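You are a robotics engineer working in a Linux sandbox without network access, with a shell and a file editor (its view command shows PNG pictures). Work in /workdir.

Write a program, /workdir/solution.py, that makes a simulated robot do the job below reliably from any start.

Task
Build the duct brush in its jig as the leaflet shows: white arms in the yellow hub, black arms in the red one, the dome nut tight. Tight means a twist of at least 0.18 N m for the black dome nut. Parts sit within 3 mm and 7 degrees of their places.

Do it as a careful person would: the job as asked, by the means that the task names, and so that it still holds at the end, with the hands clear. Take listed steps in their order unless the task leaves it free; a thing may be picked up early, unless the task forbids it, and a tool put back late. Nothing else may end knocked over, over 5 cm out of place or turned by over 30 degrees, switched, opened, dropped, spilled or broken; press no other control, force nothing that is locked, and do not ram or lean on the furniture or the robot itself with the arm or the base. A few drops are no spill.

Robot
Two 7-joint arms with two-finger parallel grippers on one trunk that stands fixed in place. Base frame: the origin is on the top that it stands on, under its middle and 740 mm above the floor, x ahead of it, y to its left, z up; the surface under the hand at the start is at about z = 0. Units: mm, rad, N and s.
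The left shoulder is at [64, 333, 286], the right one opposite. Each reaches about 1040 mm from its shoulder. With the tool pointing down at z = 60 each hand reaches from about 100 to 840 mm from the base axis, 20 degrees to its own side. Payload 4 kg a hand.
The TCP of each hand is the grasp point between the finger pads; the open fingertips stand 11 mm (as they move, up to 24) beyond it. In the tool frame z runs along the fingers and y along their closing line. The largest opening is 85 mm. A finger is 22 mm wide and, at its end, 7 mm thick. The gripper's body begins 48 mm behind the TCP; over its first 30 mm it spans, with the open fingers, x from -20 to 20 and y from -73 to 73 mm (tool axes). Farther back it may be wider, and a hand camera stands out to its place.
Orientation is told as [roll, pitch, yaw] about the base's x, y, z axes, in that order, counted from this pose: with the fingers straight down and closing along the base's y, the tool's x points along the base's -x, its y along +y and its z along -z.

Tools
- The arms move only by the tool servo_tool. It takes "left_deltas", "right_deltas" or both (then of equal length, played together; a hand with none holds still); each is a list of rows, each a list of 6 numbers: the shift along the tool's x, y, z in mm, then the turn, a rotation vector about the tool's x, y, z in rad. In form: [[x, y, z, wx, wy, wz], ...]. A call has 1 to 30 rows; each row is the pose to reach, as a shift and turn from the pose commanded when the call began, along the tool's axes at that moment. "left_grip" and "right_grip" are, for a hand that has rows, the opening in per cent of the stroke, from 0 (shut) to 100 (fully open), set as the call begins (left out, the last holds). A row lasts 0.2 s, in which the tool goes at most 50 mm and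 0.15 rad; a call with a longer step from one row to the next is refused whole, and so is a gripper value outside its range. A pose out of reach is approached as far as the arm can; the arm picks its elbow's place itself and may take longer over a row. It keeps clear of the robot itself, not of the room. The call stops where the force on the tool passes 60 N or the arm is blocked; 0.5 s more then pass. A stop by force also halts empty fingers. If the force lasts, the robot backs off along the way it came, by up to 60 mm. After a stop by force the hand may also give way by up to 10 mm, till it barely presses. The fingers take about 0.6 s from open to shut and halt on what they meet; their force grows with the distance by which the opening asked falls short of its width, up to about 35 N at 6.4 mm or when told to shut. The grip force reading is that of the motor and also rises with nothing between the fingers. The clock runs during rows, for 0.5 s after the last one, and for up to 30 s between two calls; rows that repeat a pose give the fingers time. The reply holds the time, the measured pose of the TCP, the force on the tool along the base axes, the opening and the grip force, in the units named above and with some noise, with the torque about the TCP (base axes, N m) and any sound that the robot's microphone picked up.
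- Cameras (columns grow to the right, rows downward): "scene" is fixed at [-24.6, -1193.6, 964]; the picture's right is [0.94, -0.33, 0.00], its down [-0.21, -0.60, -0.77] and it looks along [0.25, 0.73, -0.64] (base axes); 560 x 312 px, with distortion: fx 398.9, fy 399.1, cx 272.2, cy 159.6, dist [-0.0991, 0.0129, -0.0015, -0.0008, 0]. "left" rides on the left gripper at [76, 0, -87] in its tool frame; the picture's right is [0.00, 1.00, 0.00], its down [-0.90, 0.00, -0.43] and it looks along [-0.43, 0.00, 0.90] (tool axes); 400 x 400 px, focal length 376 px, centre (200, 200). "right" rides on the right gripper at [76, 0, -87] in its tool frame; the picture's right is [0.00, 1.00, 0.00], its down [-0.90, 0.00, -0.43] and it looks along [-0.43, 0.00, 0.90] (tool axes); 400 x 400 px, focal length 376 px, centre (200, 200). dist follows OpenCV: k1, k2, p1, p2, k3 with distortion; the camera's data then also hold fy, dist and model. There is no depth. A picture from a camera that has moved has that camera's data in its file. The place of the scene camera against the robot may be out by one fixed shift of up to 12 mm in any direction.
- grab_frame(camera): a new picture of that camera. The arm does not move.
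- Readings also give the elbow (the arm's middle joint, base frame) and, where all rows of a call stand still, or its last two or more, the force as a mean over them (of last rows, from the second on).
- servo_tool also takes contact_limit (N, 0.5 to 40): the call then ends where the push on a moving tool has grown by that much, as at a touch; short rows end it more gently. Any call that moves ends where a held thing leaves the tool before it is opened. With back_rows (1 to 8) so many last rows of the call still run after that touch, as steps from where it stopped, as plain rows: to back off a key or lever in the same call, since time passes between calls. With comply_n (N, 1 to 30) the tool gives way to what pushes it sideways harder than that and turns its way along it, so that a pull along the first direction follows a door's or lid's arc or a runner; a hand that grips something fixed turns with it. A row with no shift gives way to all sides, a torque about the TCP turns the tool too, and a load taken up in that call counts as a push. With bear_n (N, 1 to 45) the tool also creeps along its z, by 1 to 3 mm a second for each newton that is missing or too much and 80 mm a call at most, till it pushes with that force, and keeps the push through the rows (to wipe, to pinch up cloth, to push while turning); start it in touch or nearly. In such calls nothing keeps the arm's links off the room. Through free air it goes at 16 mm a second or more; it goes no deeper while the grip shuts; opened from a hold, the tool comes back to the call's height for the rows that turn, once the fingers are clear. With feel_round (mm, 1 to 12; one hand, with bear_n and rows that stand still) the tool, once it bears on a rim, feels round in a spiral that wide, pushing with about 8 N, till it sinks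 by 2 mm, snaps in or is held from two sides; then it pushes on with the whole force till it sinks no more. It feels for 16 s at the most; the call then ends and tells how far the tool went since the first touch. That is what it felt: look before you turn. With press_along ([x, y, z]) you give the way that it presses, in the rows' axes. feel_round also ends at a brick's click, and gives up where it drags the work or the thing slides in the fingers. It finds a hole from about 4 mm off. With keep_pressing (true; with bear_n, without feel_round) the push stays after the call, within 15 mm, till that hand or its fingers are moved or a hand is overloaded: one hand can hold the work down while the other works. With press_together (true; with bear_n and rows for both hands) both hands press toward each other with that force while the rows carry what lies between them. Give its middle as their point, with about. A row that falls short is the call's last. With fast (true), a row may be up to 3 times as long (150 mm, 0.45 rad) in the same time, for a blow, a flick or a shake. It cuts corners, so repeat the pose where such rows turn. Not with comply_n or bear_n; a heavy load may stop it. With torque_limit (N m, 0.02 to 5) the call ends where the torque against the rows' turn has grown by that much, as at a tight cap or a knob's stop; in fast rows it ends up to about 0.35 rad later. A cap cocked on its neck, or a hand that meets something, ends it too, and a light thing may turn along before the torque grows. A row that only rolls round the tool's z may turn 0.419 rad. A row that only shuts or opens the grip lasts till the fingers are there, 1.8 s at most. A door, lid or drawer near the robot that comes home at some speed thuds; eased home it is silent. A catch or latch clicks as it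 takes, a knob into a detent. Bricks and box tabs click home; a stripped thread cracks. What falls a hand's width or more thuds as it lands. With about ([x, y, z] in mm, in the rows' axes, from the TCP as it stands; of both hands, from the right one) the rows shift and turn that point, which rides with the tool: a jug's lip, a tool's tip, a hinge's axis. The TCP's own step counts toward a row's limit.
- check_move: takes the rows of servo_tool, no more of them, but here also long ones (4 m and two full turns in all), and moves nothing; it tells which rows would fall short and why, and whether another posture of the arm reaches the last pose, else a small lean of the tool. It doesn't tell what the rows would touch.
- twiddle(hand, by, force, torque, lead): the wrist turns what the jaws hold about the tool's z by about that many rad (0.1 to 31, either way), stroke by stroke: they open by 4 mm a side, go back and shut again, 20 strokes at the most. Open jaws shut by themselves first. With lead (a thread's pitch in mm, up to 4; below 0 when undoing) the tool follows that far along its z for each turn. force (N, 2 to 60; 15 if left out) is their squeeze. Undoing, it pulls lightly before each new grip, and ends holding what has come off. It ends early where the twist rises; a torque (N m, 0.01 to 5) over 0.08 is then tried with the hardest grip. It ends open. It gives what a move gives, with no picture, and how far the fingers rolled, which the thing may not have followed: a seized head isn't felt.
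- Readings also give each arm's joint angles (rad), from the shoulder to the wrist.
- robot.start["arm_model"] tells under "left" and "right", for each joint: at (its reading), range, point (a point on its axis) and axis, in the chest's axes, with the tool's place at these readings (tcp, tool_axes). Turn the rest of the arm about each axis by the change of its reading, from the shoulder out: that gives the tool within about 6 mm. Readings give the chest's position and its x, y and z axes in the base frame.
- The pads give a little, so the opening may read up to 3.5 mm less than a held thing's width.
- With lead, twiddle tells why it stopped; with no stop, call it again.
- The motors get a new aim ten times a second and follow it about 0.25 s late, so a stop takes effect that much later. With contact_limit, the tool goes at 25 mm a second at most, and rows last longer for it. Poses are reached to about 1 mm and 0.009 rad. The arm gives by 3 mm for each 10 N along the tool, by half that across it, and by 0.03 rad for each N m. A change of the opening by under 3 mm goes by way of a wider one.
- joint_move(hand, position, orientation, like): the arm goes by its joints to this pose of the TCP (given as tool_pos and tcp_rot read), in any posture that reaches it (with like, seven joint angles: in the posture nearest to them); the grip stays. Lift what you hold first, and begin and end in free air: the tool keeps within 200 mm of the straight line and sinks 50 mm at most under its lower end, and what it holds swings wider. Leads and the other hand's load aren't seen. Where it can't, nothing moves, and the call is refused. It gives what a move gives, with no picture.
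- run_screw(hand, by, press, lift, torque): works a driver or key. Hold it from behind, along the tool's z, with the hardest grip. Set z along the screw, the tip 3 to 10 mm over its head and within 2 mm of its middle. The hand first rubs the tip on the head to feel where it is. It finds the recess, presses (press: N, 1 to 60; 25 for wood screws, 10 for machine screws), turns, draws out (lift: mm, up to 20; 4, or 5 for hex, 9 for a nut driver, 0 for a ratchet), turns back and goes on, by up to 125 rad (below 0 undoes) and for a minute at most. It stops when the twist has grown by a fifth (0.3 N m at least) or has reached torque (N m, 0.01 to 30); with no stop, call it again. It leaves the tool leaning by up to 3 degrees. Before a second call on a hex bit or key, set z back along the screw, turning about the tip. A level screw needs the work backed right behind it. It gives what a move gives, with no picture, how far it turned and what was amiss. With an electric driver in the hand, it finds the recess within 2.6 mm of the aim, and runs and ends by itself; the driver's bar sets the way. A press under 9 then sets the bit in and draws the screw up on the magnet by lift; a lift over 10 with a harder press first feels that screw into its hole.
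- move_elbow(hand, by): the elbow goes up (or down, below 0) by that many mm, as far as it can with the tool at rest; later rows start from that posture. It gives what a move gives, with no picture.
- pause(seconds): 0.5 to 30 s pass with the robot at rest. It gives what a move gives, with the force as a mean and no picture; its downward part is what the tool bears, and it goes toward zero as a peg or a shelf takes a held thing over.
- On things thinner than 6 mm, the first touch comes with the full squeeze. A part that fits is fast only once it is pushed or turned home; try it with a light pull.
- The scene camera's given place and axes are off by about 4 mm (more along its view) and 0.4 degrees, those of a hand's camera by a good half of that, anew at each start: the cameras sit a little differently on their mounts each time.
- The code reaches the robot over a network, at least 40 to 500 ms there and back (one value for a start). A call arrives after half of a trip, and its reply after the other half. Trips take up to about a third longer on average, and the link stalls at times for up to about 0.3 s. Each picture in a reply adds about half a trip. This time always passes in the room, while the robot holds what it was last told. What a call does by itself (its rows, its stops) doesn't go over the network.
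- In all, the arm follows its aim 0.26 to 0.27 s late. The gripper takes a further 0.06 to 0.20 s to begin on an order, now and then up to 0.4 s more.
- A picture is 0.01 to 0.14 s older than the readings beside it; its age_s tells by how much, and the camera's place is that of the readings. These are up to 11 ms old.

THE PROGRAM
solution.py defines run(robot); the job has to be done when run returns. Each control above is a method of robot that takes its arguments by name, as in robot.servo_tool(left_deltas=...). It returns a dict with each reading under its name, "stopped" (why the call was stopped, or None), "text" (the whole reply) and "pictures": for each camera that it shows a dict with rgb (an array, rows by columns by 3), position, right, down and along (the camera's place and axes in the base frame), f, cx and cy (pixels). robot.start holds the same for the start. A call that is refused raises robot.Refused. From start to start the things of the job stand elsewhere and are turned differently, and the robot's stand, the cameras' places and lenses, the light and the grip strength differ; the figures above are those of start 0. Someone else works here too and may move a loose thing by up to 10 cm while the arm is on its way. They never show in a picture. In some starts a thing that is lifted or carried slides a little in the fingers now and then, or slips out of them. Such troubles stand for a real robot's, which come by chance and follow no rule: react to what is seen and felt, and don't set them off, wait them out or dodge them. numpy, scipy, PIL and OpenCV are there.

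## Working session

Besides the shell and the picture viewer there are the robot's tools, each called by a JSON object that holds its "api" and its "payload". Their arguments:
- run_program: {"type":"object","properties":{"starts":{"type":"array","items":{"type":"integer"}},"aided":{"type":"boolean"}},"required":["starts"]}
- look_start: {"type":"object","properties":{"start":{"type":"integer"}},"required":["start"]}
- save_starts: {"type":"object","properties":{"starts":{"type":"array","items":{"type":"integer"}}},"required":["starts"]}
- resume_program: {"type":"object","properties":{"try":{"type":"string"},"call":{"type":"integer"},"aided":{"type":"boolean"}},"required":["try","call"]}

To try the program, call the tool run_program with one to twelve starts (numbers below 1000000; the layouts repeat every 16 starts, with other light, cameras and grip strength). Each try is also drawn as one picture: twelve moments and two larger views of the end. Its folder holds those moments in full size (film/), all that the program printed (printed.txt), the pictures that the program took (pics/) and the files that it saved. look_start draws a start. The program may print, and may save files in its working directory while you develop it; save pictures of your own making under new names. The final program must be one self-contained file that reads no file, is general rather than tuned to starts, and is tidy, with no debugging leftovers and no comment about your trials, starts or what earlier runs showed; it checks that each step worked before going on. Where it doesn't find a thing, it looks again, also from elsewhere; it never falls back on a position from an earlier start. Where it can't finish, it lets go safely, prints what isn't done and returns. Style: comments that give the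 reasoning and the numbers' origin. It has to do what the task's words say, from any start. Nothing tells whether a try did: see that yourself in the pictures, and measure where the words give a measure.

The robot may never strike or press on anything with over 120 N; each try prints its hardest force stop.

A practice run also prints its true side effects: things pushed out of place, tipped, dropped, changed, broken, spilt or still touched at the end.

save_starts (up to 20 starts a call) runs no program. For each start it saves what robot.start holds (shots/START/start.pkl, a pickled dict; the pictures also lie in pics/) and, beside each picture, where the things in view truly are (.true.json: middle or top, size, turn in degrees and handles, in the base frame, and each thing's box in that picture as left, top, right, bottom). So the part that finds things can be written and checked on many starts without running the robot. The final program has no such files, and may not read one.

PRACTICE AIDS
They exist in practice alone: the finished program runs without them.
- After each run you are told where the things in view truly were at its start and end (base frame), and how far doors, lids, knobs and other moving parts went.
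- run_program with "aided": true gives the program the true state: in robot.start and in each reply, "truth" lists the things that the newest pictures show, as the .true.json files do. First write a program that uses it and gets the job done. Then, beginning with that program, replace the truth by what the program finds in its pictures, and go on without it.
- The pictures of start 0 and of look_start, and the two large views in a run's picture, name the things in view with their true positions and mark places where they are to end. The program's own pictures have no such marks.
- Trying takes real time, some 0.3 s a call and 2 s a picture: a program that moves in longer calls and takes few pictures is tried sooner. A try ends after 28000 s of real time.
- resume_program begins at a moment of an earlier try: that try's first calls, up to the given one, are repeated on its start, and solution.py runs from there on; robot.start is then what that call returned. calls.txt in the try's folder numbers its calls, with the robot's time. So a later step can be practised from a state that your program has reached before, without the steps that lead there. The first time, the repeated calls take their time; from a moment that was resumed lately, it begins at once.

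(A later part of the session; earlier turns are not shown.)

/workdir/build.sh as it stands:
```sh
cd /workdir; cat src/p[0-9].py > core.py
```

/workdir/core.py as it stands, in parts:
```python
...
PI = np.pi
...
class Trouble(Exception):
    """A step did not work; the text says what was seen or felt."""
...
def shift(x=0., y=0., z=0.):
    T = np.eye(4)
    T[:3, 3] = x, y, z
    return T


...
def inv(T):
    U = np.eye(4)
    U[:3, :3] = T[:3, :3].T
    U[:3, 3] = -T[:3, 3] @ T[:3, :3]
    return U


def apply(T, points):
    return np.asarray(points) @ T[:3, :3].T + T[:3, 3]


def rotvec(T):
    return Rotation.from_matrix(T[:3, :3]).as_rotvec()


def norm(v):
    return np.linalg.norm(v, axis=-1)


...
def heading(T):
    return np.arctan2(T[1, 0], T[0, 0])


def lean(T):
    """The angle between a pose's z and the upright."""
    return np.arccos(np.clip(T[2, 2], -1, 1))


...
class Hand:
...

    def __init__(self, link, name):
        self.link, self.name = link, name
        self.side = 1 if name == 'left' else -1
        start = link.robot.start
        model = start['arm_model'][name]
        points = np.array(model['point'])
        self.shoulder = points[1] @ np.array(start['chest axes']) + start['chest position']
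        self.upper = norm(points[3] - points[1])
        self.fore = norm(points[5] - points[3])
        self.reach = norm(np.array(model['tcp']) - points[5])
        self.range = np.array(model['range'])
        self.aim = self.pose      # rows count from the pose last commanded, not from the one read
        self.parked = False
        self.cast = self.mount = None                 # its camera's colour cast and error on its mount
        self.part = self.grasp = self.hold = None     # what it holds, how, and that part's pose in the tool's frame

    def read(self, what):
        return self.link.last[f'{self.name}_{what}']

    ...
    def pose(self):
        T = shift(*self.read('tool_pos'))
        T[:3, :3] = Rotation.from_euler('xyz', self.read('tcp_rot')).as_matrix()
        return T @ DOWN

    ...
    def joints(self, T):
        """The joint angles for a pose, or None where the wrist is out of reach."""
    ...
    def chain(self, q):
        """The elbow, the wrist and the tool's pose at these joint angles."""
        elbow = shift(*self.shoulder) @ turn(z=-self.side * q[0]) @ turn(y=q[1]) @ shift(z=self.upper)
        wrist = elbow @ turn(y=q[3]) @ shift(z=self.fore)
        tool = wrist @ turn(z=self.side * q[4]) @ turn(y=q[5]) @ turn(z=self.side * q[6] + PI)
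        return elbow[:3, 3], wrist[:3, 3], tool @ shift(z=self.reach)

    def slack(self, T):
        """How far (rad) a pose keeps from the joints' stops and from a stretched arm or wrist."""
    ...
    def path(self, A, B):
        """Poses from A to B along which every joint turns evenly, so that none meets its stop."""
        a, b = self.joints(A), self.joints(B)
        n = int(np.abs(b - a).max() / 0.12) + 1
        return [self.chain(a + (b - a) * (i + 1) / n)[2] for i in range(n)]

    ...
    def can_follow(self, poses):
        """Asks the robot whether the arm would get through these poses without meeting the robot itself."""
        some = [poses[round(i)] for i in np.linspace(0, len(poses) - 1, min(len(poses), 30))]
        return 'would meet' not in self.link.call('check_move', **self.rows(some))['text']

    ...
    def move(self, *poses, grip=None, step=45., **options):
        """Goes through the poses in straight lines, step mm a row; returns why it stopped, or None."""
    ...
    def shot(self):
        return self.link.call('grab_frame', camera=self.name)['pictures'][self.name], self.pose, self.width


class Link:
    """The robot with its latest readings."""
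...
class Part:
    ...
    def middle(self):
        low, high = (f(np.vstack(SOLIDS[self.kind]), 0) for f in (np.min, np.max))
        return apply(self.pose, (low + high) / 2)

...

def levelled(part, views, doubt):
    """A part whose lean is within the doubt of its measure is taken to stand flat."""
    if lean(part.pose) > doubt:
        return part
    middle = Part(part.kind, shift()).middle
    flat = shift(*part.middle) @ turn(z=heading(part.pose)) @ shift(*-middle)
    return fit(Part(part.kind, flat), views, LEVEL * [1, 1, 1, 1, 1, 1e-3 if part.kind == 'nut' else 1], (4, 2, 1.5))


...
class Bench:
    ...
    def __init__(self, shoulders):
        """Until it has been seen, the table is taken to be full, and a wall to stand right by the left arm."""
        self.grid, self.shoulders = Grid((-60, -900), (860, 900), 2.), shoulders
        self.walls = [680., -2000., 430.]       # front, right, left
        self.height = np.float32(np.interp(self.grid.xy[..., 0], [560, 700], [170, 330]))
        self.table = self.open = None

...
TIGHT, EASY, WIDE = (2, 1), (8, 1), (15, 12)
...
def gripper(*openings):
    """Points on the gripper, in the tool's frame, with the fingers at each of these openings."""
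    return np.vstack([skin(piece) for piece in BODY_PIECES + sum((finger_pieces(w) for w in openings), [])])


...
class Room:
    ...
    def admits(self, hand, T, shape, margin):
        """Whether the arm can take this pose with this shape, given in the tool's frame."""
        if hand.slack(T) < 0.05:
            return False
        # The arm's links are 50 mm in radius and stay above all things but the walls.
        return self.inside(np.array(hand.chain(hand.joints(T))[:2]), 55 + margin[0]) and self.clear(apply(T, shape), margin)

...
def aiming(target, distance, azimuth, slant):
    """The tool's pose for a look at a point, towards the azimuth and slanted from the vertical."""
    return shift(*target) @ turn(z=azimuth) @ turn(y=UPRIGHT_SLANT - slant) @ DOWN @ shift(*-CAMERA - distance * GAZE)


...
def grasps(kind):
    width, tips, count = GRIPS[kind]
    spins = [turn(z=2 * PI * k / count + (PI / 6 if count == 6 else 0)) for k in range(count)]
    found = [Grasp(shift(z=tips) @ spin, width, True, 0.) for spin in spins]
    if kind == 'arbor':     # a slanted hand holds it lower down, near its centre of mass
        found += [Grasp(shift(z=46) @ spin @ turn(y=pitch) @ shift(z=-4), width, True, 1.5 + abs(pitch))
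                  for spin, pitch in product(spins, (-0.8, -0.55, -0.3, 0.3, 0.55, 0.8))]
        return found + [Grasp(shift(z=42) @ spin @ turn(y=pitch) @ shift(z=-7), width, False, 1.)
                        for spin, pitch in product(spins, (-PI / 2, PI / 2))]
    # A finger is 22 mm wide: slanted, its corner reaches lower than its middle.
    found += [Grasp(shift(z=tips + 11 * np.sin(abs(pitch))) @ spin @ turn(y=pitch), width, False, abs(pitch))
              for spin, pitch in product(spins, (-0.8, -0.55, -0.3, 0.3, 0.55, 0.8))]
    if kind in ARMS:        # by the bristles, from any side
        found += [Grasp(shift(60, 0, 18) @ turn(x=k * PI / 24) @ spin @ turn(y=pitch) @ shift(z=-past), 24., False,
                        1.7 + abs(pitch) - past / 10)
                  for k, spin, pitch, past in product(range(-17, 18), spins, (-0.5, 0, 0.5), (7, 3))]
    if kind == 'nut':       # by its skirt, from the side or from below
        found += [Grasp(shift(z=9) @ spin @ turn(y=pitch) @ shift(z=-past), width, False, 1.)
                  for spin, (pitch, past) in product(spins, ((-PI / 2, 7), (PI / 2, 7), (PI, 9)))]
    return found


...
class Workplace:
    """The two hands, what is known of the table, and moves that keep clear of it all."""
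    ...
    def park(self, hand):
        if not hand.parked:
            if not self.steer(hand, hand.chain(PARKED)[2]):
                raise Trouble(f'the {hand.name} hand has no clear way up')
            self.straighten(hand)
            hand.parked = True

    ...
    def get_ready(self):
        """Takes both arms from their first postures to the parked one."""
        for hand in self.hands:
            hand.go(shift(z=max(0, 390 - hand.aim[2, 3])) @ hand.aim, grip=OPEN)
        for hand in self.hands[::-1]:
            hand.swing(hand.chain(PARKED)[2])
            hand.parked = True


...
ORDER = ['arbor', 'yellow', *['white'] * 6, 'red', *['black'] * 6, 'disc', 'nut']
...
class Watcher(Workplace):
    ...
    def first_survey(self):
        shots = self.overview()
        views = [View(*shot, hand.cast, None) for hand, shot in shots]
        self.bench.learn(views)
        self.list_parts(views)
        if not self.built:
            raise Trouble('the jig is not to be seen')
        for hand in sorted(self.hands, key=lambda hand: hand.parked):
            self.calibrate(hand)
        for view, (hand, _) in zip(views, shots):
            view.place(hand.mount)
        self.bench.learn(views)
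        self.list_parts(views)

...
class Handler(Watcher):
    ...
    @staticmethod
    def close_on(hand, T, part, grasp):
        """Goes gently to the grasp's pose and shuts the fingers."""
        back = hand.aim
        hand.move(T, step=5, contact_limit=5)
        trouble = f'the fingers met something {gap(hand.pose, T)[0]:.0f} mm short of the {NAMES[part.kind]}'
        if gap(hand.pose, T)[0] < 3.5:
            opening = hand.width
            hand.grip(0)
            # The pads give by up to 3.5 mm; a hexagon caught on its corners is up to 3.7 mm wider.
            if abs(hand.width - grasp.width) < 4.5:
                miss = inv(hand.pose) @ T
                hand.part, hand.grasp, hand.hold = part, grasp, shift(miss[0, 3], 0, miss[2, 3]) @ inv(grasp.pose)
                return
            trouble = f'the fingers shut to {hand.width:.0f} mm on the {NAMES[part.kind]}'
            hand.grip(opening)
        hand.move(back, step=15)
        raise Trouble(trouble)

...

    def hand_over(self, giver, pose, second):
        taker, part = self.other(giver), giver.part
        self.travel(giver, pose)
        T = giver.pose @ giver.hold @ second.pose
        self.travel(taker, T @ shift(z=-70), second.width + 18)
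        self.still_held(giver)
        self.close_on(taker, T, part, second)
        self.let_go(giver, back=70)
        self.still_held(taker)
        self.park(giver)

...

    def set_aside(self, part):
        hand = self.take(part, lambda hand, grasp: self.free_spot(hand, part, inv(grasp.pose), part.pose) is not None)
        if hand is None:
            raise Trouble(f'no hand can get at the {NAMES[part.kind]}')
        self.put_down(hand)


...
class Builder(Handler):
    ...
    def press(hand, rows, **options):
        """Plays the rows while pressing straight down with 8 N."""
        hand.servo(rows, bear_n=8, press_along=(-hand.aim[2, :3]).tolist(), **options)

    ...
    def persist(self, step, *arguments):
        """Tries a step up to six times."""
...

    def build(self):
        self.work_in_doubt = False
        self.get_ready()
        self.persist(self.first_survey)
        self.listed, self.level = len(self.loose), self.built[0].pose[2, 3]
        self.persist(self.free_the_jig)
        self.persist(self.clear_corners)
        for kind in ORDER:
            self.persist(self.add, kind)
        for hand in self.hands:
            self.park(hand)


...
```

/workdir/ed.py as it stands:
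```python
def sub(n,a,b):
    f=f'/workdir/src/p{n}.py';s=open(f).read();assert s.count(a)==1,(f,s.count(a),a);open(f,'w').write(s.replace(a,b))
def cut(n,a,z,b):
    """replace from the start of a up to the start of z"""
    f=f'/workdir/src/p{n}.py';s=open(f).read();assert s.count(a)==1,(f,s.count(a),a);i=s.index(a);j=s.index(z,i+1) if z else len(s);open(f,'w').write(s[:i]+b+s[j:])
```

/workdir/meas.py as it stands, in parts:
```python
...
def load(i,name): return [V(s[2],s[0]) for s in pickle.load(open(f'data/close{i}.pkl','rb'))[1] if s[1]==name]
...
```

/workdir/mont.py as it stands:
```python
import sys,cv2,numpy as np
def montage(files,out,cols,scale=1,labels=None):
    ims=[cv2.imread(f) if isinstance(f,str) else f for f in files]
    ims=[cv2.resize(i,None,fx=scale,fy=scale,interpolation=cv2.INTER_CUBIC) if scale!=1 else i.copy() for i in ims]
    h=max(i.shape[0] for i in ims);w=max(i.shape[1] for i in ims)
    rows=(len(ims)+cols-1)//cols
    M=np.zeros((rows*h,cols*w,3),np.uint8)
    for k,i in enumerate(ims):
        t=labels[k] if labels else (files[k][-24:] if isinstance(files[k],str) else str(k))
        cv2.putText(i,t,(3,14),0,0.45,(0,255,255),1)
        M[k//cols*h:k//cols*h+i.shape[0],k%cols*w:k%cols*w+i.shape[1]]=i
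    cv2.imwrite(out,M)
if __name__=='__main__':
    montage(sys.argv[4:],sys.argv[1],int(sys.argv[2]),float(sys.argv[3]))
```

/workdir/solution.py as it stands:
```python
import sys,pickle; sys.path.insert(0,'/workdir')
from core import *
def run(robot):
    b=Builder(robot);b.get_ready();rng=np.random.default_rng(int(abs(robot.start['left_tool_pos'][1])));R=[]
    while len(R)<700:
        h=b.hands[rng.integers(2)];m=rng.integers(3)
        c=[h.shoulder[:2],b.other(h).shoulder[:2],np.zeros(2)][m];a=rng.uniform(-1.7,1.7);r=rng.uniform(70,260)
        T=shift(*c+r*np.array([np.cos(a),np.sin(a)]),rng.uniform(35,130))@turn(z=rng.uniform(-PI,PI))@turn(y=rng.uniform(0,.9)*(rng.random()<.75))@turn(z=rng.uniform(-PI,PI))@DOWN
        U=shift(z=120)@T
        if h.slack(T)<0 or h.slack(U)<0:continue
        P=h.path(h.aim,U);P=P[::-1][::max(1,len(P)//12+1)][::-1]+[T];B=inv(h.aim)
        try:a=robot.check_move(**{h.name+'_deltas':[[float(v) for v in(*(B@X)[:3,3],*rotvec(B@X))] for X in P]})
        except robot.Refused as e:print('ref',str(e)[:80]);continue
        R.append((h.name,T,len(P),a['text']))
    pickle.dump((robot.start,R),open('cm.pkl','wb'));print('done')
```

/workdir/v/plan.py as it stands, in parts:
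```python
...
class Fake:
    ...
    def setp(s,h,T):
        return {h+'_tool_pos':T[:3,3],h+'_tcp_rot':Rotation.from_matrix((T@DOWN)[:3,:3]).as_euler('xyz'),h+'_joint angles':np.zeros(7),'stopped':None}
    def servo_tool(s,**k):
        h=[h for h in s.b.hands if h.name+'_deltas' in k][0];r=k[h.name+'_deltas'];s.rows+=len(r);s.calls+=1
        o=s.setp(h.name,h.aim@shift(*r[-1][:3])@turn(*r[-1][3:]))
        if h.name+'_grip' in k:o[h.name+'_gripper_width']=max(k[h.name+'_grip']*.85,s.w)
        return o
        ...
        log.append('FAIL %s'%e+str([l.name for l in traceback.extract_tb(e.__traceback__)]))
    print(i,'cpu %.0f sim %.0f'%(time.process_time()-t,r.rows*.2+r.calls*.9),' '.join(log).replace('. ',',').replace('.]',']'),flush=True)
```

```bash
cd /workdir && python - <<'E'
from ed import *
sub(4,"""                  for spin, (pitch, past) in product(spins, ((-PI / 2, 7), (PI / 2, 7), (PI, 9)))]""",
"""                  for spin, (pitch, past) in product(spins, ((-PI / 2, 7), (PI / 2, 7), (PI, 9), (PI - 0.3, 7), (PI + 0.3, 7)))]""")
E
sh build.sh; OMP_NUM_THREADS=1 python v/plan.py 6; cat runs/013_start1/calls.txt | head -5; ls runs/013_start1; cat xp.py | head -40
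```

```text
6 cpu 13 sim 971 Rarb*1.8 Lyel*0.3 >aside[580,480] Lyel Lwhi Rwhi Lwhi*0.3 >aside[340,320] Rwhi Lwhi Lwhi Rbla >aside[340,280] Lwhi Lred Lbla Lbla Lbla Rbla Lbla Lbla >aside[ 260,-320] Lbla Rdis Lnut*1.0 Rnut
1 1.1 s servo_tool
2 2.3 s servo_tool
3 10.4 s joint_move
4 18.9 s joint_move
5 19.2 s check_move
calls.txt
cm.pkl
film
film.png
pics
printed.txt
solution.py
import sys,pickle,time; sys.path.insert(0,'/workdir/src')
from p1 import *
np.set_printoptions(precision=2,suppress=True,linewidth=200)
D=np.radians
def layout(st):
    best=[]
    for i in range(16):
        s=pickle.load(open(f'/workdir/shots/{i}/start.pkl','rb'))
        best.append(norm(np.subtract(s['left_tool_pos'],st['left_tool_pos']))+norm(np.subtract(s['right_tool_pos'],st['right_tool_pos'])))
    return int(np.argmin(best))
def tpose(t):
    T=shift(*t['centre'])@turn(z=D(t['yaw']))@shift(z=-t['size'][2]/2)
    return T@shift(x=-40) if 'arm' in t['name'] else T
def say(tag,h):
    r=h.link.last; print(f"[{r['time']:.0f}]",tag,h.pose[:3,3],'yaw %.1f'%np.degrees(heading(h.pose)),'F',np.array(h.read('ft_force')),'M',np.array(h.read('ft_torque')),'w',h.width,r['stopped'] or '')
def travel(h,T,grip=None,Z=230):
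    A=h.aim;A1=shift(z=max(0,Z-A[2,3]))@A;B1=shift(z=max(0,Z-T[2,3]))@T
    s=h.move(A1,*h.path(A1,B1),T,grip=grip)
    if s:say('TRAVEL',h)
def parkpose(h):
    return shift(200,h.side*430,300)@turn(z=h.side*.6+PI)@DOWN
def reset(h):
    T=parkpose(h);q=h.joints(T)
    h.link.call('joint_move',hand=h.name,position=T[:3,3].tolist(),orientation=Rotation.from_matrix((T@DOWN)[:3,:3]).as_euler('xyz').tolist(),like=q.tolist());h.aim=T
def best(h,L): return max(L,key=lambda T:min(h.slack(T),.5)-.01*abs(h.joints(T)[6]))
def pick(h,T,w):
    travel(h,shift(z=60)@T,grip=w);h.move(T,step=20);say('at',h);h.grip(0);say('shut',h);G=h.pose
    h.move(shift(z=30)@T,step=10);say('up',h);return G
def truth(h,name=None):
    r=h.link.robot.grab_frame(camera=h.name)
    for t in r.get('truth',[]):
        if name and any(n in t['name'] for n in name.split()):print('   T',t['name'],t['centre'],t['yaw'],t['tilt'])
    return r
def insert(h,T,depth,F=8):
    travel(h,shift(z=depth+25)@T);h.move(shift(z=depth+3)@T,step=10)
    h.move(shift(z=-2)@T,step=2,contact_limit=5);say('touch %.1f'%(h.pose[2,3]-T[2,3]),h)
    if h.pose[2,3]-T[2,3]>2.5:
        h.servo([h.aim]*3,bear_n=F,feel_round=4);say('feel %.1f'%(h.pose[2,3]-T[2,3]),h)
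    return h.pose[2,3]-T[2,3]
def leave(h,w):/workdir/core.py:225: UserWarning: Gimbal lock detected. Setting third angle to zero since it is not possible to uniquely determine all angles.
  reply = getattr(self.robot, tool)(**arguments)
```

```bash
cd /workdir && df -h . | tail -1; ls runs/009_start8/pics | head -5; head -3 runs/009_start8/calls.txt; grep -n grab runs/009_start8/calls.txt | head -3
cat > src/tail.py <<'E'


# ================= development only
import pickle as _pk, sys as _sys, os as _os, time as _time, traceback as _tb
np.set_printoptions(precision=1, suppress=True, linewidth=220)
_S = dict(n=0, t=0., truth={}, shots=[], b=None, wall=999, F=0)
_log = open('log.txt', 'w', buffering=1)
def L(*a): print(f"[{_S['n']} {_S['t']:.0f}]", *a, file=_log)
def _who(k=2):
    f = _sys._getframe(k); out = []
    while f and len(out) < 3:
        n = f.f_code.co_name
        if n not in ('servo', 'move', 'go', 'call', '_call', 'w', 'shot', 'snap', 'steer', 'gets_to', 'persist', '<listcomp>') and not n.startswith('_'): out.append(n)
        f = f.f_back
    return '<'.join(out)
def _desc(p): return f"{p.kind} {p.middle} yaw {np.degrees(heading(p.pose)):.1f} lean {np.degrees(lean(p.pose)):.1f} sup {p.support:.2f}"
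def _kind(n):
    k = [k for k in ('jig', 'arbor', 'yellow', 'red', 'white', 'nut', 'disc', 'black') if k in n.replace('cover', '')]
    return k[0] if k else None
def _truth(p):
    c = [t for t in _S['truth'].values() if _kind(t['name']) == p.kind and 'centre' in t]
    if not c: return ''
    t = min(c, key=lambda t: norm(np.array(t['centre']) - p.middle))
    return f" | TRUE {t['centre']} yaw {t.get('yaw')} tilt {t.get('tilt')} d {p.middle - t['centre']}"
_call0 = Link.call
def _call(self, tool, **k):
    try: r = _call0(self, tool, **k)
    except Trouble as e:
        _S['n'] += 1; L('   REFUSED', tool, e, _who()); raise
    _S['n'] += 1; _S['t'] = r['time']
    for t in r.get('truth') or []: _S['truth'][t['name']] = t
    h = k.get('hand') or k.get('camera') or ('left' if 'left_deltas' in k else 'right')
    b = _S['b']
    if b and b.bench.table is not None: _S['wall'] = min(_S['wall'], b.bench.walls[2] - r['left_elbow'][1], r['right_elbow'][1] - b.bench.walls[1])
    if tool == 'check_move':
        if 'would meet' in r['text']: L('   check', h, r['text'][:200], _who())
        return r
    if tool == 'grab_frame':
        hand = [x for x in b.hands if x.name == h][0]
        p = r['pictures'][h]
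        _S['shots'].append((_S['n'], h, {a: v for a, v in p.items() if a != 'rgb'}, hand.pose, hand.width, _who()))
        L('   shot', len(_S['shots']), h, np.array(r[h + '_tool_pos']), 'age', p.get('age_s'), _who()); return r
    o = {a: (round(v, 1) if isinstance(v, float) else v) for a, v in k.items() if 'deltas' not in a and a not in ('position', 'orientation', 'like', 'hand', 'press_along')}
    snd = [l for l in r['text'].split('\n') if 'sound' in l.lower() or 'thud' in l or 'click' in l]
    L('   ' + tool[:5], h[0], len(k.get(h + '_deltas', [])), np.array(r[h + '_tool_pos']), 'F', np.array(r[h + '_ft_force']), 'w', r[h + '_gripper_width'],
      'J3 %.2f' % r[h + '_joint angles'][2], o or '', 'STOP ' + r['stopped'] if r['stopped'] else '', snd or '', _who())
    return r
Link.call = _call
def _wrap(owner, name, after, before=None):
    f = owner[name] if isinstance(owner, dict) else getattr(owner, name)
    static = not isinstance(owner, dict) and any(isinstance(c.__dict__.get(name), staticmethod) for c in owner.__mro__)
    def w(*a, **k):
        if before: before(*a, **k)
        r = f(*a, **k)
        if after: after(r, *a, **k)
        return r
    if isinstance(owner, dict): owner[name] = w
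    else: setattr(owner, name, staticmethod(w) if static else w)
def _fit_after(r, part, views, *a, **k):
    who = _who(2)
    if not who.startswith(('measure', 'levelled')): L('  fit', who, _desc(r), 'moved', r.middle - part.middle, _truth(r))
_wrap(globals(), 'fit', _fit_after)
_wrap(globals(), 'measure', lambda r, g, *a, **k: L('  measure', _desc(r), 'moved', r.middle - g.middle, _truth(r)))
_wrap(Bench, 'search', lambda r, s, v, wanted, *a: L('  search', wanted if len(wanted) == 1 else 'all', [f'{p.kind}{p.middle[:2].round()}{p.score:.2f}' for p in r]))
_wrap(Watcher, 'calibrate', lambda r, s, h: L('  mount', h.name, h.mount[:3, 3], np.degrees(rotvec(h.mount)) * 10, 'cast', h.cast * 100))
_wrap(Bench, 'learn', lambda r, s, v: L('  walls', np.array(s.walls)))
_wrap(Handler, 'close_on', None, lambda h, T, p, g: L(' close_on', h.name, p.kind, 'cost', round(g.cost, 1), 'slack %.2f' % h.slack(T), 'tilt %.0f' % np.degrees(np.arccos(-T[2, 2]))))
_wrap(Handler, 'set_aside', None, lambda s, p: L('SET ASIDE', _desc(p)))
_wrap(Handler, 'hand_over', None, lambda s, *a: L('HAND OVER'))
_wrap(Builder, 'seat', lambda r, s, h, T: L(' seated', h.pose[:3, 3] - T[:3, 3], 'turn %.1f' % np.degrees(rotvec(h.pose @ inv(T))[2])))
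def _snap(s, step, *a):
    L('STEP', step.__name__, a, 'cpu %.0f' % _time.process_time())
    if s.bench.table is not None:
        hs = [{k: v for k, v in h.__dict__.items() if k in ('aim', 'parked', 'cast', 'mount')} for h in s.hands]
        d = {k: v for k, v in s.__dict__.items() if k not in ('link', 'hands', 'bench', 'loose', 'built')}
        bench = {k: v for k, v in s.bench.__dict__.items() if k not in ('grid',)}
        _S.setdefault('states', {})[_S['n']] = (hs, d, [(p.kind, p.pose) for p in s.loose], [(p.kind, p.pose) for p in s.built])
        _S['bench'] = bench; _save()
def _save():
    _pk.dump(dict(shots=_S['shots'], states=_S.get('states'), bench=_S.get('bench'), start={k: v for k, v in _S['start'].items() if k != 'pictures'}), open('state.pkl', 'wb'))
_wrap(Builder, 'persist', None, _snap)
_T0 = Trouble.__init__
def _tinit(self, *a):
    _T0(self, *a); L('TROUBLE', a[0], _who(2))
Trouble.__init__ = _tinit
_wrap(Workplace, '__init__', lambda r, s, robot: _S.update(b=s))
_run0 = run
def _resume(robot, folder, n):
    st = _pk.load(open(f'/workdir/{folder}/state.pkl', 'rb'))
    robot.start.update({k: v for k, v in st['start'].items() if k not in robot.start})
    hs, d, loose, built = st['states'][n]
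    _S['n'] = n
    def prepare(s):
        s.__dict__.update(d); s.bench.__dict__.update(st['bench'])
        for h, x in zip(s.hands, hs): h.__dict__.update(x)
        s.loose, s.built = [Part(*p) for p in loose], [Part(*p) for p in built]
    Builder.prepare = prepare
def run(robot):
    if robot.start['time'] > 0:
        folder, n = open('/workdir/resume.txt').read().split(); _resume(robot, folder, int(n))
    _S['start'] = robot.start
    if _os.path.exists('/workdir/hook.py'): exec(open('/workdir/hook.py').read(), globals())
    try: _run0(robot)
    except Exception:
        L(_tb.format_exc()); print(_tb.format_exc()[-1500:])
    finally:
        _save(); print('time %.0f calls %d shots %d cpu %.0f elbow-wall %.0f' % (_S['t'], _S['n'], len(_S['shots']), _time.process_time(), _S['wall']))
E
cat > dev.sh <<'E'
cd /workdir; sh build.sh; cat core.py src/tail.py > solution.py; python -m py_compile solution.py
E
python - <<'E'
from ed import *
cut(7,"    def build(self):","\n\ndef run",'''    def prepare(self):
        self.work_in_doubt = False
        self.get_ready()
        self.persist(self.first_survey)
        self.listed, self.level = len(self.loose), self.built[0].pose[2, 3]
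        self.persist(self.free_the_jig)
        self.persist(self.clear_corners)

    def build(self):
        self.prepare()
        for kind in ORDER[len(self.built) - 1:]:
            self.persist(self.add, kind)
        for hand in self.hands:
            self.park(hand)
''')
E
cat > hook.py <<'E'
def _stop(s, step, *a):
    if len(s.built) >= 5: raise SystemError('enough')
_wrap(Builder, 'persist', None, _stop)
E
sh dev.sh
```

```text
/dev/vda        252G  1.9G   80G   3% /
000_left.json
000_left.png
000_right.json
000_right.png
000_scene.json
1 8.3 s joint_move
2 16.5 s joint_move
3 23.4 s servo_tool
10:10 32.0 s grab_frame
16:16 41.4 s grab_frame
19:19 47.9 s grab_frame
```

{"api": "run_program", "payload": {"starts": [2,3], "aided": true}}

```text
start 2: the program ran to its end; ended at 80 s after 39 calls; force stops 0; side effects: none; picture: runs/014_start2/film.png
truly, at the start (base frame, mm): round jig middle [261.0, -118.0, 21.0], turned 98.0 degrees; hexagon arbor middle [579.0, 320.0, 58.0], turned -56.0 degrees; yellow hub middle [236.0, 38.0, 14.0], turned 94.0 degrees; white brush arm middle [263.0, 153.0, 24.0], turned 46.0 degrees; white brush arm middle [288.0, 283.0, 24.0], turned 145.0 degrees; white brush arm middle [441.0, -149.0, 15.0], turned 105.0 degrees; white brush arm middle [429.0, 70.0, 15.0], turned 22.0 degrees; white brush arm middle [401.0, 190.0, 24.0], turned 42.0 degrees; white brush arm middle [569.0, 160.0, 15.0], turned -49.0 degrees; red hub middle [238.0, -415.0, 23.0], turned -178.0 degrees; black brush arm middle [256.0, -285.0, 24.0], turned -90.0 degrees; black brush arm middle [300.0, -285.0, 24.0], turned -90.0 degrees; black brush arm middle [188.0, -272.0, 15.0], turned -88.0 degrees; black brush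 arm middle [370.0, -256.0, 24.0], turned -82.0 degrees; black brush arm middle [422.0, -29.0, 15.0], turned 72.0 degrees; black brush arm middle [476.0, -285.0, 24.0], turned -90.0 degrees
truly, at the end (base frame, mm): round jig middle [261.0, -118.0, 21.0], turned 98.0 degrees; hexagon arbor middle [579.0, 320.0, 58.0], turned -56.0 degrees; yellow hub middle [236.0, 38.0, 14.0], turned 94.0 degrees; white brush arm middle [263.0, 153.0, 24.0], turned 46.0 degrees; white brush arm middle [288.0, 283.0, 24.0], turned 145.0 degrees; white brush arm middle [441.0, -149.0, 15.0], turned 105.0 degrees; white brush arm middle [429.0, 70.0, 15.0], turned 22.0 degrees; white brush arm middle [401.0, 190.0, 24.0], turned 42.0 degrees; white brush arm middle [569.0, 160.0, 15.0], turned -49.0 degrees; red hub middle [238.0, -415.0, 23.0], turned -178.0 degrees; black brush arm middle [256.0, -285.0, 24.0], turned -90.0 degrees; black brush arm middle [300.0, -285.0, 24.0], turned -90.0 degrees; black brush arm middle [188.0, -272.0, 15.0], turned -88.0 degrees; black brush arm middle [370.0, -256.0, 24.0], turned -82.0 degrees; black brush arm middle [422.0, -29.0, 15.0], turned 72.0 degrees; black brush arm middle [476.0, -285.0, 24.0], turned -90.0 degrees
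Trying again: the left hand has no clear way.
Trying again: the left hand has no clear way.
Trying again: the left hand has no clear way.
Trying again: the left hand has no clear way.
Trying again: the left hand has no clear way.
Trying again: the left hand has no clear way.
Not done (six tries did not get past this): arbor, yellow hub, white arm, white arm, white arm, white arm, white arm, white arm, red hub, black arm, black arm, black arm, black arm, black arm, black arm, cover disc, dome nut
time 79 calls 39 shots 12 cpu 1 elbow-wall 999

start 3: the program ran to its end; ended at 2 s after 1 calls; force stops 0; side effects: none; picture: runs/014_start3/film.png
truly, at the start (base frame, mm): round jig middle [356.0, -160.0, 21.0], turned -90.0 degrees; hexagon arbor middle [460.0, 238.0, 67.0], turned 71.0 degrees; yellow hub middle [219.0, 155.0, 22.0], turned 179.0 degrees; white brush arm middle [139.0, 41.0, 15.0], turned 136.0 degrees; white brush arm middle [204.0, -133.0, 15.0], turned 112.0 degrees; white brush arm middle [299.0, 52.0, 24.0], turned -152.0 degrees; white brush arm middle [309.0, 289.0, 15.0], turned 54.0 degrees; white brush arm middle [492.0, 48.0, 20.0], turned 179.0 degrees; white brush arm middle [519.0, 131.0, 24.0], turned 22.0 degrees; red hub middle [218.0, -614.0, 19.0], turned -24.0 degrees; black brush arm middle [204.0, -378.0, 17.0], turned -4.0 degrees; black brush arm middle [311.0, -415.0, 24.0], turned -13.0 degrees; black brush arm middle [219.0, -482.0, 24.0], turned -170.0 degrees; black brush arm middle [448.0, -448.0, 24.0], turned 105.0 degrees; black brush arm middle [454.0, -109.0, 15.0], turned 80.0 degrees; grey cover disc middle [423.0, -572.0, 18.0], turned 129.0 degrees
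truly, at the end (base frame, mm): round jig middle [356.0, -160.0, 21.0], turned -90.0 degrees; hexagon arbor middle [460.0, 238.0, 67.0], turned 71.0 degrees; yellow hub middle [219.0, 155.0, 22.0], turned 179.0 degrees; white brush arm middle [139.0, 41.0, 15.0], turned 136.0 degrees; white brush arm middle [204.0, -133.0, 15.0], turned 112.0 degrees; white brush arm middle [299.0, 52.0, 24.0], turned -152.0 degrees; white brush arm middle [309.0, 289.0, 15.0], turned 54.0 degrees; white brush arm middle [492.0, 48.0, 20.0], turned 179.0 degrees; white brush arm middle [519.0, 131.0, 24.0], turned 22.0 degrees; red hub middle [218.0, -614.0, 19.0], turned -24.0 degrees; black brush arm middle [204.0, -378.0, 17.0], turned -4.0 degrees; black brush arm middle [311.0, -415.0, 24.0], turned -13.0 degrees; black brush arm middle [219.0, -482.0, 24.0], turned -170.0 degrees; black brush arm middle [448.0, -448.0, 24.0], turned 105.0 degrees; black brush arm middle [454.0, -109.0, 15.0], turned 80.0 degrees; grey cover disc middle [423.0, -572.0, 18.0], turned 129.0 degrees
Not done (the left hand was stopped: the arm fell short): arbor, yellow hub, white arm, white arm, white arm, white arm, white arm, white arm, red hub, black arm, black arm, black arm, black arm, black arm, black arm, cover disc, dome nut
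time 2 calls 1 shots 0 cpu 1 elbow-wall 999
```

```bash
cd /workdir && head -30 runs/014_start2/log.txt; cat runs/014_start3/log.txt; python -c "
from dv import *
class R: start=pickle.load(open('shots/3/start.pkl','rb'))
for i in range(16):
    s=pickle.load(open(f'shots/{i}/start.pkl','rb'));print(i,s['left_tool_pos'],s['right_tool_pos'],np.array(s['left_joint angles']))
"
```

```text
[1 1]    servo l 2 [446.1 113.2 390.1] F [ 0.1 -0.1 -0.4] w 85.3 J3 -0.40 {'left_grip': 100.0}   get_ready<prepare<build
[2 2]    servo r 3 [ 445.9 -309.3  390. ] F [-0.1  1.3 -0.1] w 85.2 J3 -1.63 {'right_grip': 100.0}   get_ready<prepare<build
[3 10]    joint r 0 [ 531.5 -286.2  684.1] F [ 0.4 -0.1  0.1] w 85.2 J3 -0.01    swing<get_ready<prepare
[4 18]    joint l 0 [536.8 287.4 684.3] F [ 0.5 -0.4 -1.4] w 85.3 J3 -0.01    swing<get_ready<prepare
[4 18] STEP first_survey () cpu 1
[5 23]    servo l 19 [489.5 110.4 368.6] F [ 1.  -0.2  0.5] w 85.3 J3 -0.35    travel<overview<first_survey
[6 23]    shot 1 left [489.5 110.4 368.6] age 0.027 overview<first_survey<prepare
[8 28]    servo l 19 [274.4 109.2 376.9] F [ 0.1 -1.  -0.5] w 85.3 J3 -0.44    travel<overview<first_survey
[9 28]    shot 2 left [274.4 109.2 376.9] age 0.043 overview<first_survey<prepare
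[9 28] TROUBLE the left hand has no clear way travel<overview<first_survey
[11 33]    servo l 19 [488.2 110.7 369.6] F [-0.4  0.1  0.3] w 85.3 J3 -0.33    travel<overview<first_survey
[12 33]    shot 3 left [488.2 110.7 369.6] age 0.028 overview<first_survey<prepare
[14 38]    servo l 19 [275.1 108.8 377. ] F [ 0.1 -0.8 -0.2] w 85.3 J3 -0.42    travel<overview<first_survey
[15 38]    shot 4 left [275.1 108.8 377. ] age 0.03 overview<first_survey<prepare
[15 38] TROUBLE the left hand has no clear way travel<overview<first_survey
[17 44]    servo l 19 [488.9 110.  369.3] F [ 0.1 -0.5  0.4] w 85.3 J3 -0.31    travel<overview<first_survey
[18 44]    shot 5 left [488.9 110.  369.3] age 0.015 overview<first_survey<prepare
[20 49]    servo l 19 [274.6 110.7 375.5] F [-0.4  0.5 -0.4] w 85.3 J3 -0.41    travel<overview<first_survey
[21 49]    shot 6 left [274.6 110.7 375.5] age 0.034 overview<first_survey<prepare
[21 49] TROUBLE the left hand has no clear way travel<overview<first_survey
[23 54]    servo l 19 [489.2 111.  369.6] F [-0.7  0.1  0. ] w 85.3 J3 -0.31    travel<overview<first_survey
[24 54]    shot 7 left [489.2 111.  369.6] age 0.032 overview<first_survey<prepare
[26 59]    servo l 19 [275.1 109.2 377.5] F [-0.7  0.7 -0.2] w 85.3 J3 -0.41    travel<overview<first_survey
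[27 59]    shot 8 left [275.1 109.2 377.5] age 0.031 overview<first_survey<prepare
[27 59] TROUBLE the left hand has no clear way travel<overview<first_survey
[29 64]    servo l 19 [490.  108.8 368.6] F [-1.  -0.3 -0.2] w 85.3 J3 -0.30    travel<overview<first_survey
[30 64]    shot 9 left [490.  108.8 368.6] age 0.03 overview<first_survey<prepare
[32 69]    servo l 19 [275.2 108.6 377.5] F [-1.2 -0.2 -0.4] w 85.3 J3 -0.40    travel<overview<first_survey
[33 69]    shot 10 left [275.2 108.6 377.5] age 0.029 overview<first_survey<prepare
[33 69] TROUBLE the left hand has no clear way travel<overview<first_survey
[1 2]    servo l 3 [539.1 -58.9 373.3] F [-1.   0.9  1.4] w 85.3 J3 -0.02 {'left_grip': 100.0}   get_ready<prepare<build
[1 2] TROUBLE the left hand was stopped: the arm fell short get_ready<prepare<build
0 [376.1, 0.8, 350.5] [416.3, -402.0, 278.1] [ 0.9   0.34  0.15  1.3  -0.05  1.5   2.39]
1 [467.1, 278.1, 327.4] [497.2, -219.8, 305.7] [-0.61  0.44 -1.12  1.49  0.4   1.46  2.63]
2 [445.7, 113.4, 325.4] [446.0, -310.7, 280.4] [ 0.24  0.35 -0.39  1.4   0.13  1.42  2.51]
3 [540.2, -59.8, 296.9] [470.0, -512.1, 291.9] [ 0.6   0.83 -0.27  0.65  0.2   1.68  2.38]
4 [450.9, -91.6, 282.1] [381.0, -563.7, 354.2] [ 0.75  0.68 -0.16  0.97  0.1   1.5   2.26]
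5 [506.3, 391.3, 283.7] [373.6, -41.4, 285.3] [ 0.48  0.46  0.96  1.51 -0.38  1.36 -2.63]
6 [400.2, 226.7, 289.7] [440.5, -131.5, 338.9] [-0.7   0.49 -1.45  1.74  0.5   1.36  2.3 ]
7 [429.8, 163.2, 334.9] [436.8, -144.0, 284.5] [ 0.05  0.27 -0.5   1.49  0.13  1.42  2.6 ]
8 [424.5, 176.9, 302.7] [474.4, -265.2, 349.2] [-0.11  0.28 -0.66  1.6   0.18  1.31  2.56]
9 [498.5, 215.9, 248.2] [510.1, -187.7, 247.7] [-0.22  0.49 -0.72  1.54  0.34  1.24  2.58]
10 [410.3, 207.2, 340.6] [433.0, -155.1, 279.0] [-0.53  0.33 -1.18  1.57  0.31  1.45  2.48]
11 [440.6, 130.7, 308.4] [472.6, -267.7, 249.1] [ 0.03  0.37 -0.64  1.48  0.22  1.37  2.45]
12 [375.7, -18.9, 261.1] [471.2, -404.5, 320.9] [ 0.63  0.45 -0.31  1.46  0.14  1.26  2.19]
13 [375.3, -29.2, 278.0] [431.0, -616.9, 306.7] [ 0.62  0.45 -0.35  1.4   0.16  1.32  2.16]
14 [407.4, 422.5, 272.8] [376.1, -6.7, 350.3] [ 0.68  0.27  1.2   1.82 -0.27  1.23 -2.55]
15 [543.1, -15.3, 296.5] [468.5, -514.7, 268.4] [ 0.52  0.74 -0.26  0.82  0.17  1.59  2.44]
```

```bash
cd /workdir && python -c "
from dv import *
class R: start=pickle.load(open('shots/2/start.pkl','rb'))
w=Workplace(R);h=w.hands[0];print(h.range.T,h.reach,h.upper,h.fore)
room=w.room()
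for y in (110,330,550):
  for x,s in ((230,.2),(520,0.)):
    T=aiming((x,y,0),480/np.cos(s),PI,s);print(y,x,T[:3,3],h.slack(T),h.joints(T),h.chain(h.joints(T))[:2],room.admits(h,T,gripper(85),WIDE),apply(T,gripper(85)).max(0))
"
```

```text
[[-3.05 -2.2  -3.05  0.03 -3.05 -2.04 -3.05]
 [ 3.05  2.2   3.05  2.53  3.05  2.04  3.05]] 309.50012924068386 420.83758149670996 314.4215959504054
110 230 [274.83 110.   377.13] 0.6818048231279337 [ 1.02 -0.12  0.    1.77  0.21  1.36 -1.05] (array([ 35.65, 377.19, 703.83]), array([199.25, 110.  , 677.26])) False [352.76 183.5  687.52]
110 520 [489.02 110.   368.76] 0.8040674176225076 [ 0.65  0.14  0.    1.6   0.31  1.05 -0.76] (array([109.47, 298.29, 702.37]), array([355.31, 110.  , 647.89])) True [545.51 183.5  665.62]
330 230 [274.83 330.   377.13] 0.688299352462356 [ 0.04 -0.43  0.    1.97  0.01  1.35 -0.04] (array([-114.82,  341.57,  667.99]), array([199.25, 330.  , 677.26])) True [352.76 403.5  687.52]
330 520 [489.02 330.   368.76] 0.686758215075603 [ 0.02 -0.04  0.    1.79  0.01  0.94 -0.02] (array([ 46.44, 335.33, 706.47]), array([355.31, 330.  , 647.89])) True [545.51 403.5  665.62]
550 230 [274.83 550.   377.13] 0.6826926393314816 [-1.   -0.14  0.    1.79 -0.21  1.36  1.03] (array([ 30.09, 286.19, 702.71]), array([199.25, 550.  , 677.26])) False [352.76 623.5  687.52]
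550 520 [489.02 550.   368.76] 0.795035047620998 [-0.63  0.13  0.    1.62 -0.3   1.05  0.74] (array([105.47, 367.28, 703.19]), array([355.31, 550.  , 647.89])) False [545.51 623.5  665.62]
```

```bash
cd /workdir && python - <<'E'
from ed import *
sub(4,"np.array(hand.chain(hand.joints(T))[:2]), 55 + margin[0])","np.array(hand.chain(hand.joints(T))[:2]), 58 + margin[0] / 3)")
sub(3,"self.walls = [680., -2000., 430.]","self.walls = [680., -2000., 442.]")
sub(5,"hand.go(shift(z=max(0, 390 - hand.aim[2, 3])) @ hand.aim, grip=OPEN)","hand.move(shift(z=max(0, 340 - hand.aim[2, 3])) @ hand.aim, grip=OPEN)")
s=open('src/tail.py').read()
s=s.replace("""    if b and b.bench.table is not None: _S['wall'] = min(_S['wall'], b.bench.walls[2] - r['left_elbow'][1], r['right_elbow'][1] - b.bench.walls[1])
""","""    _S['el'] = max(_S.get('el', 0), r['left_elbow'][1]); _S['er'] = min(_S.get('er', 0), r['right_elbow'][1])
    if b and b.bench.table is not None: _S['wall'] = min(b.bench.walls[2] - _S['el'], _S['er'] - b.bench.walls[1])
""").replace("'J3 %.2f' % r[h + '_joint angles'][2],","'J3 %.2f el %.0f' % (r[h + '_joint angles'][2], r[h + '_elbow'][1]),")
open('src/tail.py','w').write(s)
E
sh dev.sh
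```

```text
(no output)
```

{"api": "run_program", "payload": {"starts": [2,3], "aided": true}}

```text
start 2: the program ran to its end; ended at 504 s after 242 calls; force stops 0; side effects: none; picture: runs/015_start2/film.png
truly, at the start (base frame, mm): round jig middle [261.0, -118.0, 21.0], turned 98.0 degrees; hexagon arbor middle [579.0, 320.0, 58.0], turned -56.0 degrees; yellow hub middle [236.0, 38.0, 14.0], turned 94.0 degrees; white brush arm middle [263.0, 153.0, 24.0], turned 46.0 degrees; white brush arm middle [288.0, 283.0, 24.0], turned 145.0 degrees; white brush arm middle [441.0, -149.0, 15.0], turned 105.0 degrees; white brush arm middle [429.0, 70.0, 15.0], turned 22.0 degrees; white brush arm middle [401.0, 190.0, 24.0], turned 42.0 degrees; white brush arm middle [569.0, 160.0, 15.0], turned -49.0 degrees; red hub middle [238.0, -415.0, 23.0], turned -178.0 degrees; black brush arm middle [256.0, -285.0, 24.0], turned -90.0 degrees; black brush arm middle [300.0, -285.0, 24.0], turned -90.0 degrees; black brush arm middle [188.0, -272.0, 15.0], turned -88.0 degrees; black brush arm middle [370.0, -256.0, 24.0], turned -82.0 degrees; black brush arm middle [422.0, -29.0, 15.0], turned 72.0 degrees; black brush arm middle [476.0, -285.0, 24.0], turned -90.0 degrees
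truly, at the end (base frame, mm): round jig middle [261.0, -118.0, 21.0], turned 98.0 degrees; hexagon arbor middle [261.0, -118.0, 77.0], turned -82.0 degrees; yellow hub middle [261.0, -118.0, 61.0], turned 100.0 degrees; white brush arm middle [249.0, -43.0, 66.0], turned 99.0 degrees; white brush arm middle [288.0, 283.0, 24.0], turned 145.0 degrees; white brush arm middle [439.0, -359.0, 24.0], turned 120.0 degrees; white brush arm middle [190.0, -91.0, 66.0], turned 159.0 degrees; red hub middle [238.0, -415.0, 23.0], turned -178.0 degrees; black brush arm middle [256.0, -285.0, 24.0], turned -90.0 degrees; black brush arm middle [300.0, -285.0, 24.0], turned -90.0 degrees; black brush arm middle [188.0, -272.0, 15.0], turned -88.0 degrees; black brush arm middle [422.0, -29.0, 15.0], turned 72.0 degrees; black brush arm middle [476.0, -285.0, 24.0], turned -90.0 degrees; grey cover disc middle [435.0, -458.0, 18.0], turned 149.0 degrees; black dome nut middle [162.0, 165.0, 17.0], turned 98.0 degrees; black arm board middle [366.0, -340.0, 7.0], turned -90.0 degrees
Traceback (most recent call last):
  File "solution.py", line 1792, in run
    try: _run0(robot)
         ~~~~~^^^^^^^
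  File "solution.py", line 1685, in run
    builder.build()
    ~~~~~~~~~~~~~^^
  File "solution.py", line 1677, in build
    self.persist(self.add, kind)
    ~~~~~~~~~~~~^^^^^^^^^^^^^^^^
  File "solution.py", line 1742, in w
    if before: before(*a, **k)
               ~~~~~~^^^^^^^^^
  File "<string>", line 2, in _stop
SystemError: enough

time 504 calls 242 shots 60 cpu 41 elbow-wall 118

start 3: the program ran to its end; ended at 638 s after 246 calls; force stops 0; side effects: none; picture: runs/015_start3/film.png
truly, at the start (base frame, mm): round jig middle [356.0, -160.0, 21.0], turned -90.0 degrees; hexagon arbor middle [460.0, 238.0, 67.0], turned 71.0 degrees; yellow hub middle [219.0, 155.0, 22.0], turned 179.0 degrees; white brush arm middle [139.0, 41.0, 15.0], turned 136.0 degrees; white brush arm middle [204.0, -133.0, 15.0], turned 112.0 degrees; white brush arm middle [299.0, 52.0, 24.0], turned -152.0 degrees; white brush arm middle [309.0, 289.0, 15.0], turned 54.0 degrees; white brush arm middle [492.0, 48.0, 20.0], turned 179.0 degrees; white brush arm middle [519.0, 131.0, 24.0], turned 22.0 degrees; red hub middle [218.0, -614.0, 19.0], turned -24.0 degrees; black brush arm middle [204.0, -378.0, 17.0], turned -4.0 degrees; black brush arm middle [311.0, -415.0, 24.0], turned -13.0 degrees; black brush arm middle [219.0, -482.0, 24.0], turned -170.0 degrees; black brush arm middle [448.0, -448.0, 24.0], turned 105.0 degrees; black brush arm middle [454.0, -109.0, 15.0], turned 80.0 degrees; grey cover disc middle [423.0, -572.0, 18.0], turned 129.0 degrees
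truly, at the end (base frame, mm): round jig middle [356.0, -160.0, 21.0], turned -90.0 degrees; hexagon arbor middle [356.0, -160.0, 77.0], turned 30.0 degrees; yellow hub middle [356.0, -160.0, 61.0], turned 148.0 degrees; white brush arm middle [139.0, 41.0, 15.0], turned 136.0 degrees; white brush arm middle [423.0, -124.0, 66.0], turned 28.0 degrees; white brush arm middle [292.0, -120.0, 66.0], turned 148.0 degrees; white brush arm middle [309.0, 289.0, 15.0], turned 54.0 degrees; white brush arm middle [580.0, 60.0, 15.0], turned -179.0 degrees; white brush arm middle [519.0, 131.0, 24.0], turned 22.0 degrees; red hub middle [218.0, -614.0, 19.0], turned -24.0 degrees; black brush arm middle [204.0, -378.0, 17.0], turned -4.0 degrees; black brush arm middle [311.0, -415.0, 24.0], turned -13.0 degrees; black brush arm middle [219.0, -482.0, 24.0], turned -170.0 degrees; black brush arm middle [394.0, -279.0, 15.0], turned 12.0 degrees; black brush arm middle [448.0, -448.0, 24.0], turned 105.0 degrees; black brush arm middle [380.0, 142.0, 24.0], turned 91.0 degrees
Trying again: the white arm sticks 2 mm above its place.
Traceback (most recent call last):
  File "solution.py", line 1792, in run
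    try: _run0(robot)
         ~~~~~^^^^^^^
  File "solution.py", line 1685, in run
    builder.build()
    ~~~~~~~~~~~~~^^
  File "solution.py", line 1677, in build
    self.persist(self.add, kind)
    ~~~~~~~~~~~~^^^^^^^^^^^^^^^^
  File "solution.py", line 1742, in w
    if before: before(*a, **k)
               ~~~~~~^^^^^^^^^
  File "<string>", line 2, in _stop
SystemError: enough

time 638 calls 246 shots 62 cpu 36 elbow-wall 65
```

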